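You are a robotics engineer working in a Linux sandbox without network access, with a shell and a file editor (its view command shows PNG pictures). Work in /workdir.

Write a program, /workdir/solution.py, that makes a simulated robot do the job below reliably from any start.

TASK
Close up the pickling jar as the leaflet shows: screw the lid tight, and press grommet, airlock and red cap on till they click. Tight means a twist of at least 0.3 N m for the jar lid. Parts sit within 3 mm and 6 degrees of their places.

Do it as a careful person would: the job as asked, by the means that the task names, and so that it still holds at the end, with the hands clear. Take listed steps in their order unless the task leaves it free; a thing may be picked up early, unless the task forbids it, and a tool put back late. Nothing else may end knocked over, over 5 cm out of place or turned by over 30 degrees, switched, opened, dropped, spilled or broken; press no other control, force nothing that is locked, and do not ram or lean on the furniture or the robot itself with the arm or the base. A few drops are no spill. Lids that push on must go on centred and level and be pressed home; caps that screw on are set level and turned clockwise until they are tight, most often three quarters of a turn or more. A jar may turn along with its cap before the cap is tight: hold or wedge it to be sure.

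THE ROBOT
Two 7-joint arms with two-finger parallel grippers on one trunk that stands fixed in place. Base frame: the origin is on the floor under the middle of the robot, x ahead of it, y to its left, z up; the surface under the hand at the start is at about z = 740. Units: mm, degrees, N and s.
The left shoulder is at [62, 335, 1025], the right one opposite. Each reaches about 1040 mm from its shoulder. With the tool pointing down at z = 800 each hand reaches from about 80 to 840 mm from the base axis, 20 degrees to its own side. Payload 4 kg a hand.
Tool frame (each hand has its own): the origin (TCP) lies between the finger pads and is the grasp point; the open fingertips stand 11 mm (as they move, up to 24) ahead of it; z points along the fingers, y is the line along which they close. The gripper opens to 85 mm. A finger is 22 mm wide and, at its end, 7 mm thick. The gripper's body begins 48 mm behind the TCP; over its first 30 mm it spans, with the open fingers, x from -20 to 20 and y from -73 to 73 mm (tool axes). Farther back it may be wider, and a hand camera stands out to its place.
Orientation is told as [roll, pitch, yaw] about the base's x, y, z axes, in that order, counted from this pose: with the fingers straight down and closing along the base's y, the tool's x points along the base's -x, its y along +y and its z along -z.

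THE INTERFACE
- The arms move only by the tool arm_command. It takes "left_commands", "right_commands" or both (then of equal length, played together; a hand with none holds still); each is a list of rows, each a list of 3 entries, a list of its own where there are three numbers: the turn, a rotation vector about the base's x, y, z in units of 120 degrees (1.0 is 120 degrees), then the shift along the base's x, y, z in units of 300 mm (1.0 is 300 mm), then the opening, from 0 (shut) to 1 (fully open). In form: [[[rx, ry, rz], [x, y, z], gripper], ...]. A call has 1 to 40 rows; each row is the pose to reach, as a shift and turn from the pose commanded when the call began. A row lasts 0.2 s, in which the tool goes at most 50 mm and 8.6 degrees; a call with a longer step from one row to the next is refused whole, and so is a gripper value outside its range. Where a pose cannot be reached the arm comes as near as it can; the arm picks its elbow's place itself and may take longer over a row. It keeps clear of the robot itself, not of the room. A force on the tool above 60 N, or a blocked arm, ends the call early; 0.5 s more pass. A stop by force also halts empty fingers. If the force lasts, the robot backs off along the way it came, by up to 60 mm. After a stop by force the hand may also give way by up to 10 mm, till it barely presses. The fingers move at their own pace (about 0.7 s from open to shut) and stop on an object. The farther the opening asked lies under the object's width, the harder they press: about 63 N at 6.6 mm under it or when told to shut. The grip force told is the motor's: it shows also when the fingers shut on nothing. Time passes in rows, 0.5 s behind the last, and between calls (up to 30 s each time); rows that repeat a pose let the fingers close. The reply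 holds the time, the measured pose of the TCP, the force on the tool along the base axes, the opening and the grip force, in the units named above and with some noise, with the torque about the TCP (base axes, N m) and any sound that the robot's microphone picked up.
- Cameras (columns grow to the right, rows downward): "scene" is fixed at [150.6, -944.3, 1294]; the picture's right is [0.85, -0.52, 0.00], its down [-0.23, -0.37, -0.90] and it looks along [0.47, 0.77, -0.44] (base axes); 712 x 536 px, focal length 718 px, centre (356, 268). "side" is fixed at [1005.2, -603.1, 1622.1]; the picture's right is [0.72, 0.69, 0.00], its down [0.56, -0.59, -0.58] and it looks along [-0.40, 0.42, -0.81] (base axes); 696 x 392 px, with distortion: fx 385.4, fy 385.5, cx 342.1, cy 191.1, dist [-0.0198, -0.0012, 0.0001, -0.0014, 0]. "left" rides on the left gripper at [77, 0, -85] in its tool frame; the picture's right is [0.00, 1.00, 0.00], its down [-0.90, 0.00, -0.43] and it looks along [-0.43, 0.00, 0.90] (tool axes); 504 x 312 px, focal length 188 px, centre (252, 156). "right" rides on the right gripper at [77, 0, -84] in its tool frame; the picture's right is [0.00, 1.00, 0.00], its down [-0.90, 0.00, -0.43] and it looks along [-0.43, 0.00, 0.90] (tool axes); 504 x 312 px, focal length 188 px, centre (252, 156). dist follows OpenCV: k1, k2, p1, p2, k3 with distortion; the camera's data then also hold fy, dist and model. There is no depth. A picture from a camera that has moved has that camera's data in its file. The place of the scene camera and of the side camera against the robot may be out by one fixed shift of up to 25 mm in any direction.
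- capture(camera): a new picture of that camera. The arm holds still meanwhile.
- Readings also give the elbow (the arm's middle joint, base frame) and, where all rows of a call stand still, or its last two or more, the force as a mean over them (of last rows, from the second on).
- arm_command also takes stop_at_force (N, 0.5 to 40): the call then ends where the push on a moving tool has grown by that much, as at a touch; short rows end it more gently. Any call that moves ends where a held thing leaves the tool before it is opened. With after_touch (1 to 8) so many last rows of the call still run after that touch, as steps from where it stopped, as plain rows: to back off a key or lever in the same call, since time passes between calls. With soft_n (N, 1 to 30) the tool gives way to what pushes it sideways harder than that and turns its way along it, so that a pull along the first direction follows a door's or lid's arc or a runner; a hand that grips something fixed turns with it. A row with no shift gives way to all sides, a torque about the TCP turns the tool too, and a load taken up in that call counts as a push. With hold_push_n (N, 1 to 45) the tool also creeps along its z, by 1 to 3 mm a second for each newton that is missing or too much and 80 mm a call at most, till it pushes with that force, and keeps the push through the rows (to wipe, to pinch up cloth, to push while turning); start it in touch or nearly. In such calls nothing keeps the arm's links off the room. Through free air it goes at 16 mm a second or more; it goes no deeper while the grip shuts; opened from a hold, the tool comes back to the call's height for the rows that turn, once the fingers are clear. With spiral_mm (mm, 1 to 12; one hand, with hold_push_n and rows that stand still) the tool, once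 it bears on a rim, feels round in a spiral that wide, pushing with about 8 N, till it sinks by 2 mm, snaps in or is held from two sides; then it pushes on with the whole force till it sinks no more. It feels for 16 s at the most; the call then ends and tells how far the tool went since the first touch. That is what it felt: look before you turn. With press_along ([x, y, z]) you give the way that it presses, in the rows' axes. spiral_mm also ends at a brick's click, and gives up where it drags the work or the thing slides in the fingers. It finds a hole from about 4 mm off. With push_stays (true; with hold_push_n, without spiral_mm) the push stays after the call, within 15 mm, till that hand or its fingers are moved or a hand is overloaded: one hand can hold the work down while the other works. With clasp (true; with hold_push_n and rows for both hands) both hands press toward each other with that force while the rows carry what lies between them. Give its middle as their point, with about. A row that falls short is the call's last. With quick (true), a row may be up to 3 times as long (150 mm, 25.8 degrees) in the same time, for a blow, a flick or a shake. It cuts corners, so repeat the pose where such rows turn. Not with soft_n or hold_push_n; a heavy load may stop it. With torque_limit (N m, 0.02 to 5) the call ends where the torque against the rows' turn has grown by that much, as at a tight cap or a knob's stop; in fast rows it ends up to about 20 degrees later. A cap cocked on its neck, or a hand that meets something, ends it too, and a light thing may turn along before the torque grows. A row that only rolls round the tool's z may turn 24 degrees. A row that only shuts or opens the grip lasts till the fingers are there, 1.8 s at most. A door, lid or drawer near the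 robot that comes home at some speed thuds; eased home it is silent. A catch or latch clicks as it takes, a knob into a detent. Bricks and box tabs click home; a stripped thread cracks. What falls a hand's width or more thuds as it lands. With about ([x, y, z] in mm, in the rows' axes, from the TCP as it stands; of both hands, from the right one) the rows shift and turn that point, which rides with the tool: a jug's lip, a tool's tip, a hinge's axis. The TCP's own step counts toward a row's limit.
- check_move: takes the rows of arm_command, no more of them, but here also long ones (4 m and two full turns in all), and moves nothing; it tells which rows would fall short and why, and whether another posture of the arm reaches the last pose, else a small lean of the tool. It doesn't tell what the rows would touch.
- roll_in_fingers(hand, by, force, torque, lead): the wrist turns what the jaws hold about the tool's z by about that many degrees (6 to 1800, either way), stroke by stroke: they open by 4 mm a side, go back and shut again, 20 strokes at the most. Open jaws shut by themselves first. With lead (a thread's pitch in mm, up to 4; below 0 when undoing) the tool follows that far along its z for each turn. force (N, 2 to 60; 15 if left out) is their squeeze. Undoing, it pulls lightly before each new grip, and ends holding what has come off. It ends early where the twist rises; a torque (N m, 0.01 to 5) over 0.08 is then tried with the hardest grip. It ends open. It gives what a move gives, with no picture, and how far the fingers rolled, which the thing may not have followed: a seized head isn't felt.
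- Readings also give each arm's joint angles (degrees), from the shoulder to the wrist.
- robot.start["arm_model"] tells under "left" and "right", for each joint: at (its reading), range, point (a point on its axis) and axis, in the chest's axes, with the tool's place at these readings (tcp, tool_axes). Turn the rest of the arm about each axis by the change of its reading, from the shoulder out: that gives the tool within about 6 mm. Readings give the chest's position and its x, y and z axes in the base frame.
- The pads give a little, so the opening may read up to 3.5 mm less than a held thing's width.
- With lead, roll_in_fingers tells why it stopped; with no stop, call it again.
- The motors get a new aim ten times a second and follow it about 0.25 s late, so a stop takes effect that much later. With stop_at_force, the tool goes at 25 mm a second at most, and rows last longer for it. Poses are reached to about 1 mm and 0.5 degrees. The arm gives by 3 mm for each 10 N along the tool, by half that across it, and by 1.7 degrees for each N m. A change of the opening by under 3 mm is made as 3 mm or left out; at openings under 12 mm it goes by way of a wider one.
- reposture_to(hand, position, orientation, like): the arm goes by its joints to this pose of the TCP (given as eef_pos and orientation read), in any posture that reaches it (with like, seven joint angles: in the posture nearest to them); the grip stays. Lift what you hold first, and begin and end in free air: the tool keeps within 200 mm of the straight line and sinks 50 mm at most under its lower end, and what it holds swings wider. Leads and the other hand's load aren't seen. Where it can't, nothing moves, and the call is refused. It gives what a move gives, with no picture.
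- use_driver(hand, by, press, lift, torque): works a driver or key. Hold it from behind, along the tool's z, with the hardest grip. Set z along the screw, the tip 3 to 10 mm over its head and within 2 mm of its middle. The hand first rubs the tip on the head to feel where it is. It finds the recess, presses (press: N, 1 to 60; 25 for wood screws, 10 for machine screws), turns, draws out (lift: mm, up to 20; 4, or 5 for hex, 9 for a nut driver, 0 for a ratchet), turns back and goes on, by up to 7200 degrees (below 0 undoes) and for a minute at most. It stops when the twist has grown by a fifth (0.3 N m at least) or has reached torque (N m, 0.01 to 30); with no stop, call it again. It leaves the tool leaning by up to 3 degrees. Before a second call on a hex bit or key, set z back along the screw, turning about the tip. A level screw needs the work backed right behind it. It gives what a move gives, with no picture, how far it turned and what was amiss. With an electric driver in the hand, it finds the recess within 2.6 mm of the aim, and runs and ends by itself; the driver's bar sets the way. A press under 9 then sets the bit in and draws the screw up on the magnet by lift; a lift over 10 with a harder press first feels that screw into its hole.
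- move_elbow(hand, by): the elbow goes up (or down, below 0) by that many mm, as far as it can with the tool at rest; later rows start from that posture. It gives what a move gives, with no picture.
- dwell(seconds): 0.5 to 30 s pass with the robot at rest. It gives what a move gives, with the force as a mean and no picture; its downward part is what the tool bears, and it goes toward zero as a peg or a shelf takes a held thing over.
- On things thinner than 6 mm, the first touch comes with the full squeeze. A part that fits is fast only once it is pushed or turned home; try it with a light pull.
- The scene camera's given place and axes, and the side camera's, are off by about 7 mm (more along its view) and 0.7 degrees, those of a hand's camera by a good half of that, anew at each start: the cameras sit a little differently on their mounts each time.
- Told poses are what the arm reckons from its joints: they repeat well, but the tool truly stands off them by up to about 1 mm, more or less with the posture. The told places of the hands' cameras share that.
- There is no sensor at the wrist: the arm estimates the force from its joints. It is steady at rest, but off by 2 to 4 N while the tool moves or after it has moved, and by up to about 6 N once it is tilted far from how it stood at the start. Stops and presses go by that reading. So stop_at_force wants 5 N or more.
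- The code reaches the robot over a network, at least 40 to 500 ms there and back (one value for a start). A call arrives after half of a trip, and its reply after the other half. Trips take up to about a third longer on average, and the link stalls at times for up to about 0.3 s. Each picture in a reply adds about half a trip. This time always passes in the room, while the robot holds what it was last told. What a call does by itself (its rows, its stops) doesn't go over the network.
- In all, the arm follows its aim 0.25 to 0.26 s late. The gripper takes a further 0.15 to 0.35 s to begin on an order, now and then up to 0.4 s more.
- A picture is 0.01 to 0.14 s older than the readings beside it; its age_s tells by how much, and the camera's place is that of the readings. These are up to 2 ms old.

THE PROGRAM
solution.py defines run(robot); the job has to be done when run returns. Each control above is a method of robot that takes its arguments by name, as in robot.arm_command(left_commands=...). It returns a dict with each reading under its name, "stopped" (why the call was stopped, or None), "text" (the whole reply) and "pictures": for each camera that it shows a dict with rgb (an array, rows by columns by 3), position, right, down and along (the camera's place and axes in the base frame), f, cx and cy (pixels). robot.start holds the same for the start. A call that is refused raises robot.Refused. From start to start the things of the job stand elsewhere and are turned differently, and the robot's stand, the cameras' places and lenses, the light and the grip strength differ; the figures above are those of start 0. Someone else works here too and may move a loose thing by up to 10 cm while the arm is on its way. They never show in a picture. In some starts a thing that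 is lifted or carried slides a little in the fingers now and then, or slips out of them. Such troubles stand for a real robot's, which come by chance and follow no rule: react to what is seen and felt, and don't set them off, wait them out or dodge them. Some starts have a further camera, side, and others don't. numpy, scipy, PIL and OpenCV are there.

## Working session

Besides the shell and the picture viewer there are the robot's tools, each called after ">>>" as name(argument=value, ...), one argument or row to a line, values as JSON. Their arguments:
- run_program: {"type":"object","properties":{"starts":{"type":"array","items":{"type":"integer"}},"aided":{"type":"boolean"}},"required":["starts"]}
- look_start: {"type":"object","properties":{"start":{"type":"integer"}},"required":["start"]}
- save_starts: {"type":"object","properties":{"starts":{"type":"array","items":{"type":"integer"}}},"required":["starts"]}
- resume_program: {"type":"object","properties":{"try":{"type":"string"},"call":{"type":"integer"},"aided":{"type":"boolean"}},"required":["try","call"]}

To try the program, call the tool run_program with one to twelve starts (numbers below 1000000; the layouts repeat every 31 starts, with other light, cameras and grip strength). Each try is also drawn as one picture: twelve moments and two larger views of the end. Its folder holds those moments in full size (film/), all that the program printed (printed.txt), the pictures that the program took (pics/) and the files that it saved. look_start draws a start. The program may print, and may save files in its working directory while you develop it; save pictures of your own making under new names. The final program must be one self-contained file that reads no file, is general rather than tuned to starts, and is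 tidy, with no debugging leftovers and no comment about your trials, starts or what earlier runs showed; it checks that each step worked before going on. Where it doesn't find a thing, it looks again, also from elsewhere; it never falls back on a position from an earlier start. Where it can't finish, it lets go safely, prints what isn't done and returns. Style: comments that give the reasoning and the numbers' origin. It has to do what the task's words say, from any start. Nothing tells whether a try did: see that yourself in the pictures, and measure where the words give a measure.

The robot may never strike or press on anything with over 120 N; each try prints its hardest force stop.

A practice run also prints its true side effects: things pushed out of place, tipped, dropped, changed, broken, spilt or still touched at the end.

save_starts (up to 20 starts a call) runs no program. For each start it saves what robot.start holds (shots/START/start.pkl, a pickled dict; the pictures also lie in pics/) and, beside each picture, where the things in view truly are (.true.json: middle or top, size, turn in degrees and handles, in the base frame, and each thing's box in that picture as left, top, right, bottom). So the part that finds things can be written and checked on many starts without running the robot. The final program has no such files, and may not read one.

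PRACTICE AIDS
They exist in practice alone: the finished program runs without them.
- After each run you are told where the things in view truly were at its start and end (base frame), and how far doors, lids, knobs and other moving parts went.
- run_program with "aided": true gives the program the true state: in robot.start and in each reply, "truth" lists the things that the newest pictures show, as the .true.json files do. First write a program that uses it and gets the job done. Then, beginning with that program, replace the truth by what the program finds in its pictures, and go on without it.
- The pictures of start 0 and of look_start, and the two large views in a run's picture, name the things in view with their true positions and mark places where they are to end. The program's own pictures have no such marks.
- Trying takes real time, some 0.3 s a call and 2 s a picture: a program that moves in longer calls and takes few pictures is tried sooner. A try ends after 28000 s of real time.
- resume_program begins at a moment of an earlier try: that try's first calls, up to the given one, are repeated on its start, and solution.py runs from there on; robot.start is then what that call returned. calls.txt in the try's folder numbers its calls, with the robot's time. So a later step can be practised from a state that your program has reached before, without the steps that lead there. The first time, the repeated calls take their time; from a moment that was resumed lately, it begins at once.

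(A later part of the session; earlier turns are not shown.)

View /workdir/v/b.png

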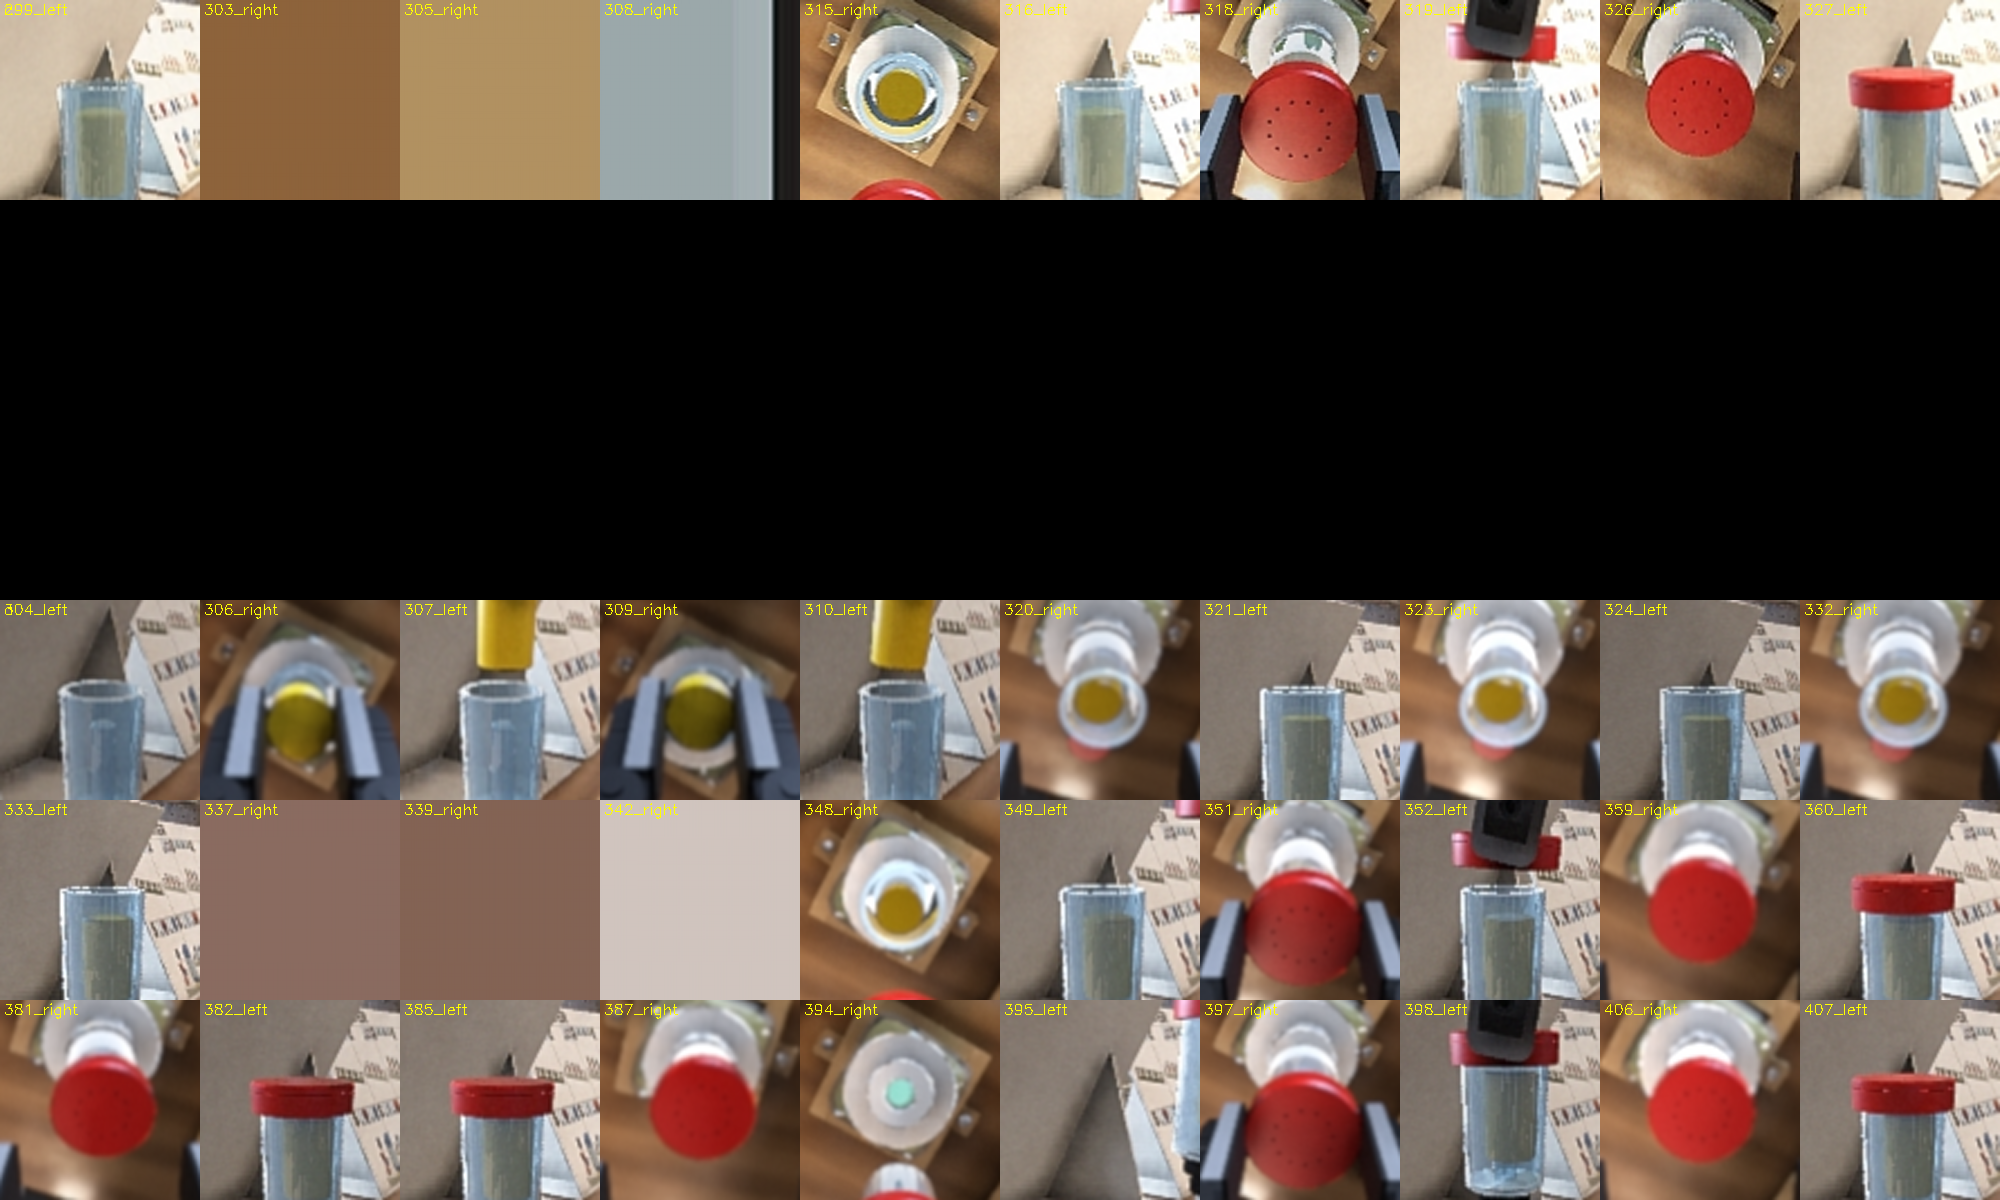

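```bash
cd /workdir; sed -n '/===== cap/,$p' runs/021_start154074/dbg.txt | sed -n '/set_in cap/,$p' | sed -E 's/q \[[^]]*\]//' | cut -c1-150; grep -l "pop" runs/*/dbg.txt; grep -h "pop" runs/*/dbg.txt | grep HEARD | head -20
```

```text
691s #324 set_in cap gap 0.9 F [1.5,1.1,1.5]
692s #325   . r 1 [698.8,-100.7,956.8] [-0.2,8.8,-152.1] F [1.3,2.1,-0.6] Tz 0.07 w 53.6 0.0  
694s #326   . r 5 [693.7,-103.9,1011.8] [-0.2,8.8,-152.1] F [1.5,0.1,-1.1] Tz 0.08 w 53.6 0.1  
694s #328 line_up lid rim [700.0,-99.4,855.6] true None side [1.1,1.0,0.1] sup 0.62 0.56
694s #328 inspect True cap [699.9,-99.7,938.8] tilt 0.9 sup 0.68 off [-0.1,-0.3,0.7]
694s #328 -- press_on
699s #329   . r 7 [697.1,-100.3,992.5] [0.2,6.0,-159.5] F [1.1,2.0,-1.0] Tz 0.06 w 0.0 26.4  
702s #330   . r 10 [697.8,-100.3,969.3] [-0.3,5.9,-159.6] F [0.3,1.0,0.8] Tz 0.13 w 0.0 23.8  {'stopped': 'stopped in row 10 (right hand): the force o
703s #331   . r 2 [697.8,-100.0,969.0] [0.3,6.2,-160.0] F [-1.6,0.0,5.5] Tz 0.09 w 0.0 23.9  
705s #332   . r 3 [697.8,-99.9,969.0] [0.3,6.2,-160.0] F [-1.6,0.2,5.5] Tz 0.08 w 0.0 23.9  
706s #333   . r 3 [697.8,-100.0,968.9] [0.3,6.2,-159.9] F [-2.6,0.2,7.9] Tz 0.08 w 0.0 24.2  
708s #334   . r 3 [698.2,-100.2,968.6] [0.3,6.3,-159.9] F [-3.2,0.1,11.2] Tz 0.07 w 0.0 24.1  
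710s #335   . r 3 [697.4,-100.1,968.0] [0.3,6.5,-159.9] F [-2.0,-0.2,13.4] Tz 0.13 w 0.0 24.0  
711s #336   . r 3 [697.6,-100.2,967.8] [0.3,6.5,-160.0] F [-3.8,-0.5,16.5] Tz 0.12 w 0.0 24.0  
713s #337   . r 3 [697.4,-100.3,967.7] [0.3,6.4,-160.0] F [-2.1,0.1,19.8] Tz 0.23 w 0.0 23.8  
714s #338   . r 3 [697.4,-100.3,967.6] [0.3,6.5,-160.0] F [-2.8,0.0,23.3] Tz 0.24 w 0.0 23.6  
716s #339   . r 3 [697.4,-100.2,967.5] [0.3,6.6,-159.9] F [-3.9,-0.3,26.7] Tz 0.23 w 0.0 23.8  
718s #340   . r 3 [697.5,-100.2,967.5] [0.4,6.3,-159.9] F [-3.1,1.2,30.3] Tz 0.21 w 0.0 24.2  
719s #341   . r 3 [697.4,-100.3,967.4] [0.4,6.4,-159.9] F [-4.2,0.8,33.4] Tz 0.18 w 0.0 23.8  
721s #342   . r 3 [697.4,-100.2,967.4] [0.5,6.5,-159.9] F [-4.3,-0.1,36.6] Tz 0.16 w 0.0 24.5  
722s #343   . r 3 [697.6,-100.2,967.3] [0.1,6.4,-160.4] F [-3.9,-0.4,40.9] Tz 0.24 w 0.0 23.2  
724s #344   . r 3 [697.4,-100.1,967.3] [0.3,6.7,-159.9] F [-3.8,-0.2,43.1] Tz 0.2 w 0.0 24.2  
726s #345   . r 3 [698.3,-100.1,969.2] [0.3,6.8,-159.8] F [0.1,0.8,2.2] Tz 0.02 w 0.0 24.2  {'stopped': 'stopped in row 3 (right hand): the arm was bl
726s #345 pressed 2 of 3
727s #346   . r 3 [697.0,-100.1,995.3] [0.0,6.1,-159.9] F [1.2,1.1,-0.9] Tz 0.14 w 0.0 26.9  
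729s #347   . r 1 [697.0,-100.1,995.0] [0.0,6.1,-159.8] F [1.2,1.2,-0.9] Tz 0.12 w 50.0 0.0  
729s #349 line_up lid rim [700.3,-99.2,855.5] true None side [1.5,1.1,0.1] sup 0.67 0.53
729s #349 inspect True lid [700.3,-99.2,860.5] tilt 0.0 sup 0.67 off [0.0,-0.0,-77.5]
729s #349 -- lift_off
733s #350   . r 6 [699.2,-100.3,998.0] [0.2,5.7,-159.8] F [1.9,2.2,-1.2] Tz -0.04 w 50.0 0.1  
733s #351 grasp right cost 3.8 slant 10 lean 10 twist -5 open 55 w 41
737s #353   . r 7 [689.4,-101.6,1006.6] [-0.2,10.2,-164.8] F [0.6,2.2,-1.1] Tz 0.13 w 54.8 0.0  
739s #355   . r 2 [691.9,-101.6,997.6] [0.0,9.8,-165.3] F [0.4,2.1,0.7] Tz 0.02 w 54.8 0.0  
742s #356   . r 8 [698.4,-100.0,959.5] [0.0,9.8,-164.8] F [1.9,2.8,-0.1] Tz 0.05 w 54.8 0.1  
744s #357   . r 1 [698.1,-100.2,959.9] [-0.1,10.0,-164.8] F [1.6,2.5,-0.1] Tz 0.09 w 40.3 33.9  
744s #357 take True w 40.3 f 33.9 [-1.5,-0.0,21.6]
746s #358   . r 7 [698.7,-99.5,977.2] [-0.1,10.1,-164.8] F [0.7,3.4,-1.3] Tz 0.01 w 40.3 34.1  
748s #359   . r 7 [658.1,-121.6,991.6] [0.1,10.1,-152.0] F [1.2,1.9,-0.3] Tz 0.13 w 40.3 33.9  
748s #361 line_up lid rim [700.2,-99.1,855.5] true None side [1.4,1.0,0.1] sup 0.65 0.53
748s #361 refit 2 cap [660.1,-120.6,970.2] tilt 0.6 sup 0.59 tool [-1.6,-0.0,21.4] 9.5
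752s #362   . r 7 [699.0,-99.9,976.6] [0.1,9.4,-152.1] F [0.4,1.5,-0.5] Tz 0.03 w 40.3 33.8  
752s #364 line_up lid rim [700.4,-99.2,855.7] true None side [1.4,1.0,0.3] sup 0.66 0.52
752s #364 refit 2 cap [700.9,-98.9,955.8] tilt 0.5 sup 0.62 tool [-1.3,-0.0,20.9] 8.9
755s #365   . r 2 [698.6,-99.8,971.8] [0.2,8.9,-152.1] F [0.8,2.1,-0.9] Tz 0.29 w 40.3 33.9  
756s #366   . r 2 [698.7,-100.5,971.9] [-0.4,8.8,-151.6] F [1.0,2.0,0.0] Tz 0.13 w 40.3 34.1  
759s #367   . r 6 [698.9,-100.3,959.7] [0.2,9.1,-152.1] F [0.0,1.8,2.9] Tz 0.03 w 40.3 34.0  
759s #367 set_in cap gap 0.7 F [0.0,1.8,2.9]
760s #368   . r 1 [698.7,-100.3,957.5] [0.2,9.1,-152.1] F [1.0,2.8,-0.6] Tz 0.1 w 53.6 0.0  
762s #369   . r 5 [693.5,-102.5,1012.2] [0.2,9.2,-152.1] F [0.8,0.7,-1.5] Tz 0.25 w 53.6 0.0  
762s #371 line_up lid rim [700.4,-99.1,855.4] true None side [1.6,1.1,0.1] sup 0.60 0.51
762s #371 inspect True cap [700.0,-99.6,937.1] tilt 6.2 sup 0.62 off [-0.4,-0.5,-0.9]
762s #371 -- press_on
767s #372   . r 7 [699.0,-99.4,990.7] [-0.1,2.7,-159.8] F [1.4,2.1,-1.2] Tz 0.17 w 0.0 22.7  
770s #373   . r 10 [699.0,-99.6,968.7] [-0.2,3.1,-159.8] F [0.9,1.4,0.4] Tz 0.16 w 0.0 24.2  {'stopped': 'stopped in row 10 (right hand): the force on
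771s #374   . r 2 [698.9,-99.4,968.3] [0.4,3.1,-159.8] F [0.3,0.2,6.6] Tz 0.13 w 0.0 23.6  
773s #375   . r 3 [699.0,-99.4,968.3] [0.4,3.1,-159.8] F [0.2,0.2,6.7] Tz 0.16 w 0.0 24.0  
774s #376   . r 3 [699.2,-99.4,968.2] [0.4,3.1,-159.8] F [-0.3,0.0,9.3] Tz 0.16 w 0.0 23.8  
776s #377   . r 3 [699.2,-99.4,968.1] [0.4,3.2,-159.8] F [-1.0,-0.3,12.8] Tz 0.15 w 0.0 23.7  
777s #378   . r 3 [699.0,-99.5,967.7] [0.4,3.3,-159.8] F [-1.8,-0.7,16.3] Tz 0.13 w 0.0 23.9  
779s #379   . r 3 [698.6,-99.7,967.1] [0.4,3.6,-159.8] F [-0.7,-0.2,18.8] Tz 0.05 w 0.0 24.1  
780s #380   . r 3 [698.6,-99.7,967.0] [0.2,3.4,-159.8] F [-0.5,0.0,21.9] Tz 0.1 w 0.0 23.7  
782s #381   . r 3 [698.8,-99.7,966.7] [0.2,3.4,-159.8] F [-1.1,-0.4,25.3] Tz 0.11 w 0.0 23.5  {'heard': 'snap'}
782s #381 HEARD snap F [-1.1,-0.4,25.3]
784s #382   . r 3 [699.1,-99.6,967.2] [0.4,2.9,-159.8] F [-0.7,0.9,5.0] Tz 0.23 w 0.0 23.7  
784s #382 pressed 3 of 3
785s #383   . r 3 [697.7,-101.0,990.9] [-0.2,3.2,-159.8] F [1.6,2.2,-1.0] Tz 0.11 w 0.0 22.0  
787s #384   . r 1 [697.8,-101.0,991.6] [-0.2,3.2,-159.8] F [1.7,2.2,-1.1] Tz 0.11 w 50.0 0.0  
792s #385   . l 22 [450.0,385.4,980.4] [0.0,25.1,179.8] F [2.1,0.2,-1.8] Tz 0.39 w 85.1 0.1  
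796s #386   . r 15 [449.7,-384.3,980.1] [0.0,24.9,-179.8] F [0.4,3.2,-2.1] Tz -0.04 w 50.0 0.0  
796s #386 cpu 24
runs/008_start33/dbg.txt
runs/008_start95/dbg.txt
runs/012_start2/dbg.txt
runs/018_start2044/dbg.txt
382s #218 HEARD pop F [-0.7,-3.4,0.4]
409s #246 HEARD pop F [0.6,-2.5,-0.6]
425s #263 HEARD pop F [0.4,-1.6,0.6]
```

```bash
cd /workdir; sed -n '/===== airlock/,/===== cup/p' runs/021_start154074/dbg.txt | sed -n '/set_in airlock/,$p' | sed -E 's/q \[[^]]*\]//' | cut -c1-150; for s in 71606 554437; do echo $s;  cat runs/027_start$s/calls.txt | awk '{d=$2-p; p=$2; c=substr($4,1,3); if(c=="arm" && d<1.75) n++; else {if(n>=4) printf "[%d-%d: %d short] ", $1-n,$1-1,n; n=0}}'; echo; done
```

```text
535s #252 set_in airlock gap 1.3 F [-2.1,1.3,4.3]
536s #253   . r 1 [684.2,-108.1,919.5] [0.7,73.1,-151.8] F [-0.3,4.5,0.0] Tz -0.5 w 45.1 0.1  
538s #254   . r 5 [646.9,-126.7,951.5] [-0.4,72.7,-152.5] F [0.9,4.2,-0.2] Tz -0.29 w 45.1 0.0  
538s #256 line_up lid rim [700.0,-99.8,855.3] true None side [0.7,0.6,0.3] sup 0.36 0.40
538s #256 inspect True lid [700.0,-99.8,860.3] tilt 0.0 sup 0.40 off [-0.0,-0.0,-40.5]
538s #256 -- press_on
544s #257   . r 15 [449.6,-385.1,980.4] [-0.1,25.0,179.9] F [1.3,2.3,-1.6] Tz 0.03 w 45.1 0.1  
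550s #258   . r 0 [450.1,-385.9,980.4] [0.0,-0.1,179.9] F [1.2,1.1,-0.8] Tz 0.2 w 45.1 0.0  
550s #258 -- untwist right
554s #259   . r 15 [698.5,-99.6,989.5] [0.2,3.2,-159.8] F [1.9,1.3,-0.6] Tz 0.1 w 20.4 0.0  
557s #260   . l 6 [645.9,-6.8,866.7] [1.4,84.8,121.6] F [3.8,2.7,-2.5] Tz -0.38 w 85.1 0.1  
560s #261   . r 10 [698.9,-100.5,965.6] [-0.3,3.2,-159.8] F [1.3,2.2,1.7] Tz 0.07 w 20.4 0.0  
561s #262   . r 3 [699.0,-100.6,965.6] [-0.3,3.2,-159.8] F [1.4,2.3,1.7] Tz 0.09 w 20.4 0.0  
563s #263   . r 3 [699.2,-100.6,965.5] [-0.3,3.3,-159.8] F [0.8,2.1,5.2] Tz 0.06 w 20.4 0.1  
564s #264   . r 3 [699.3,-100.6,965.4] [-0.3,3.4,-159.8] F [0.2,1.8,8.7] Tz 0.06 w 20.4 0.0  
566s #265   . r 3 [699.1,-100.6,965.3] [-0.3,3.5,-159.9] F [0.2,0.5,12.5] Tz 0.06 w 20.4 0.1  
567s #266   . r 3 [698.8,-100.6,965.1] [0.0,3.3,-159.4] F [-0.2,1.0,16.8] Tz 0.18 w 20.7 0.6  
569s #267   . r 3 [699.0,-101.1,964.8] [-0.4,3.5,-160.0] F [-0.8,0.5,18.6] Tz 0.16 w 20.7 0.5  
570s #268   . r 3 [699.1,-101.1,964.8] [-0.4,3.6,-160.0] F [-1.5,0.4,22.0] Tz 0.15 w 20.7 1.6  
572s #269   . r 3 [699.3,-101.7,963.3] [0.0,3.2,-159.8] F [1.4,-0.2,24.5] Tz 0.1 w 17.0 1.5  {'heard': 'snap'}
572s #269 HEARD snap F [1.4,-0.2,24.5]
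575s #270   . r 4 [698.7,-100.1,964.5] [-0.1,3.0,-159.8] F [0.9,1.3,1.0] Tz 0.09 w 20.0 0.1  
575s #270 pressed 2 of 2
576s #271   . r 3 [697.9,-100.8,993.1] [-0.1,2.9,-159.8] F [1.7,1.5,-0.6] Tz 0.01 w 20.0 0.1  
578s #272   . r 1 [698.1,-100.9,993.2] [-0.1,2.9,-159.8] F [1.7,1.6,-0.4] Tz 0.01 w 50.0 0.1  
578s #272 ===== cup
71606
[121-143: 23 short] [176-186: 11 short] [215-227: 13 short] [287-299: 13 short] 
554437
[117-126: 10 short] [128-141: 14 short] [171-176: 6 short] [233-244: 12 short] [316-329: 14 short] [361-367: 7 short] 
```

```bash
cd /workdir && ls && cat mk.sh && wc -l src/*.py solution.py
```

```text
__pycache__
air.pkl
allt.pkl
ba.pkl
ba.py
c1.py
c2.py
c3.py
c4.py
cal.pkl
cal.py
capj.py
capk.py
cov.py
cst.py
cupj.py
cupm.py
cupo.py
dat.py
e.py
e2.py
e3.py
e4.py
e5.py
e6.py
ed1.py
ev.sh
exp.txt
final_v7.py
final_v8.py
fing.py
fing2.py
found.pkl
found_old.pkl
fz.py
grj.py
grk.py
insp.py
js.py
lf.py
lf2.py
lf3.py
lg.py
lib0.py
mk.sh
mont.py
mounts.pkl
nat.py
o1.py
o2.py
o3.py
ortho.py
p1.py
p2.py
p3.py
p4.py
pics
q1.py
q2.py
resume.txt
runs
seg.sh
sg.sh
short.sh
shots
sl.py
solution.py
src
src_v2
src_v3
src_v4
src_v5
src_v6
src_v7
st1.py
start0
stub.py
t1.py
t10.py
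t11.py
t12.py
t13.py
t14.py
t15.py
t16.py
t17.py
t18.py
t19.py
t2.py
t3.py
t4.py
t5.py
t6.py
t7.py
t8.py
t9.py
tab.py
tones.pkl
tq.py
v
vlog.py
z1.py
z2.py
z3.py
z4.py
z5.py
z6.py
z7.py
z8.py
z9.py
#!/bin/bash
cd /workdir; cat src/eye.py src/find.py src/arms.py src/job.py > solution.py; for f in "$@"; do cat src/$f.py >> solution.py; done; python -m py_compile solution.py && wc -l solution.py
   224 src/arms.py
    37 src/cupx.py
    77 src/dev.py
    16 src/drop.py
   426 src/eye.py
   292 src/eye_v1.py
   126 src/find.py
   903 src/job.py
    10 src/reloc.py
    13 src/res.py
  1679 solution.py
  3803 total
```

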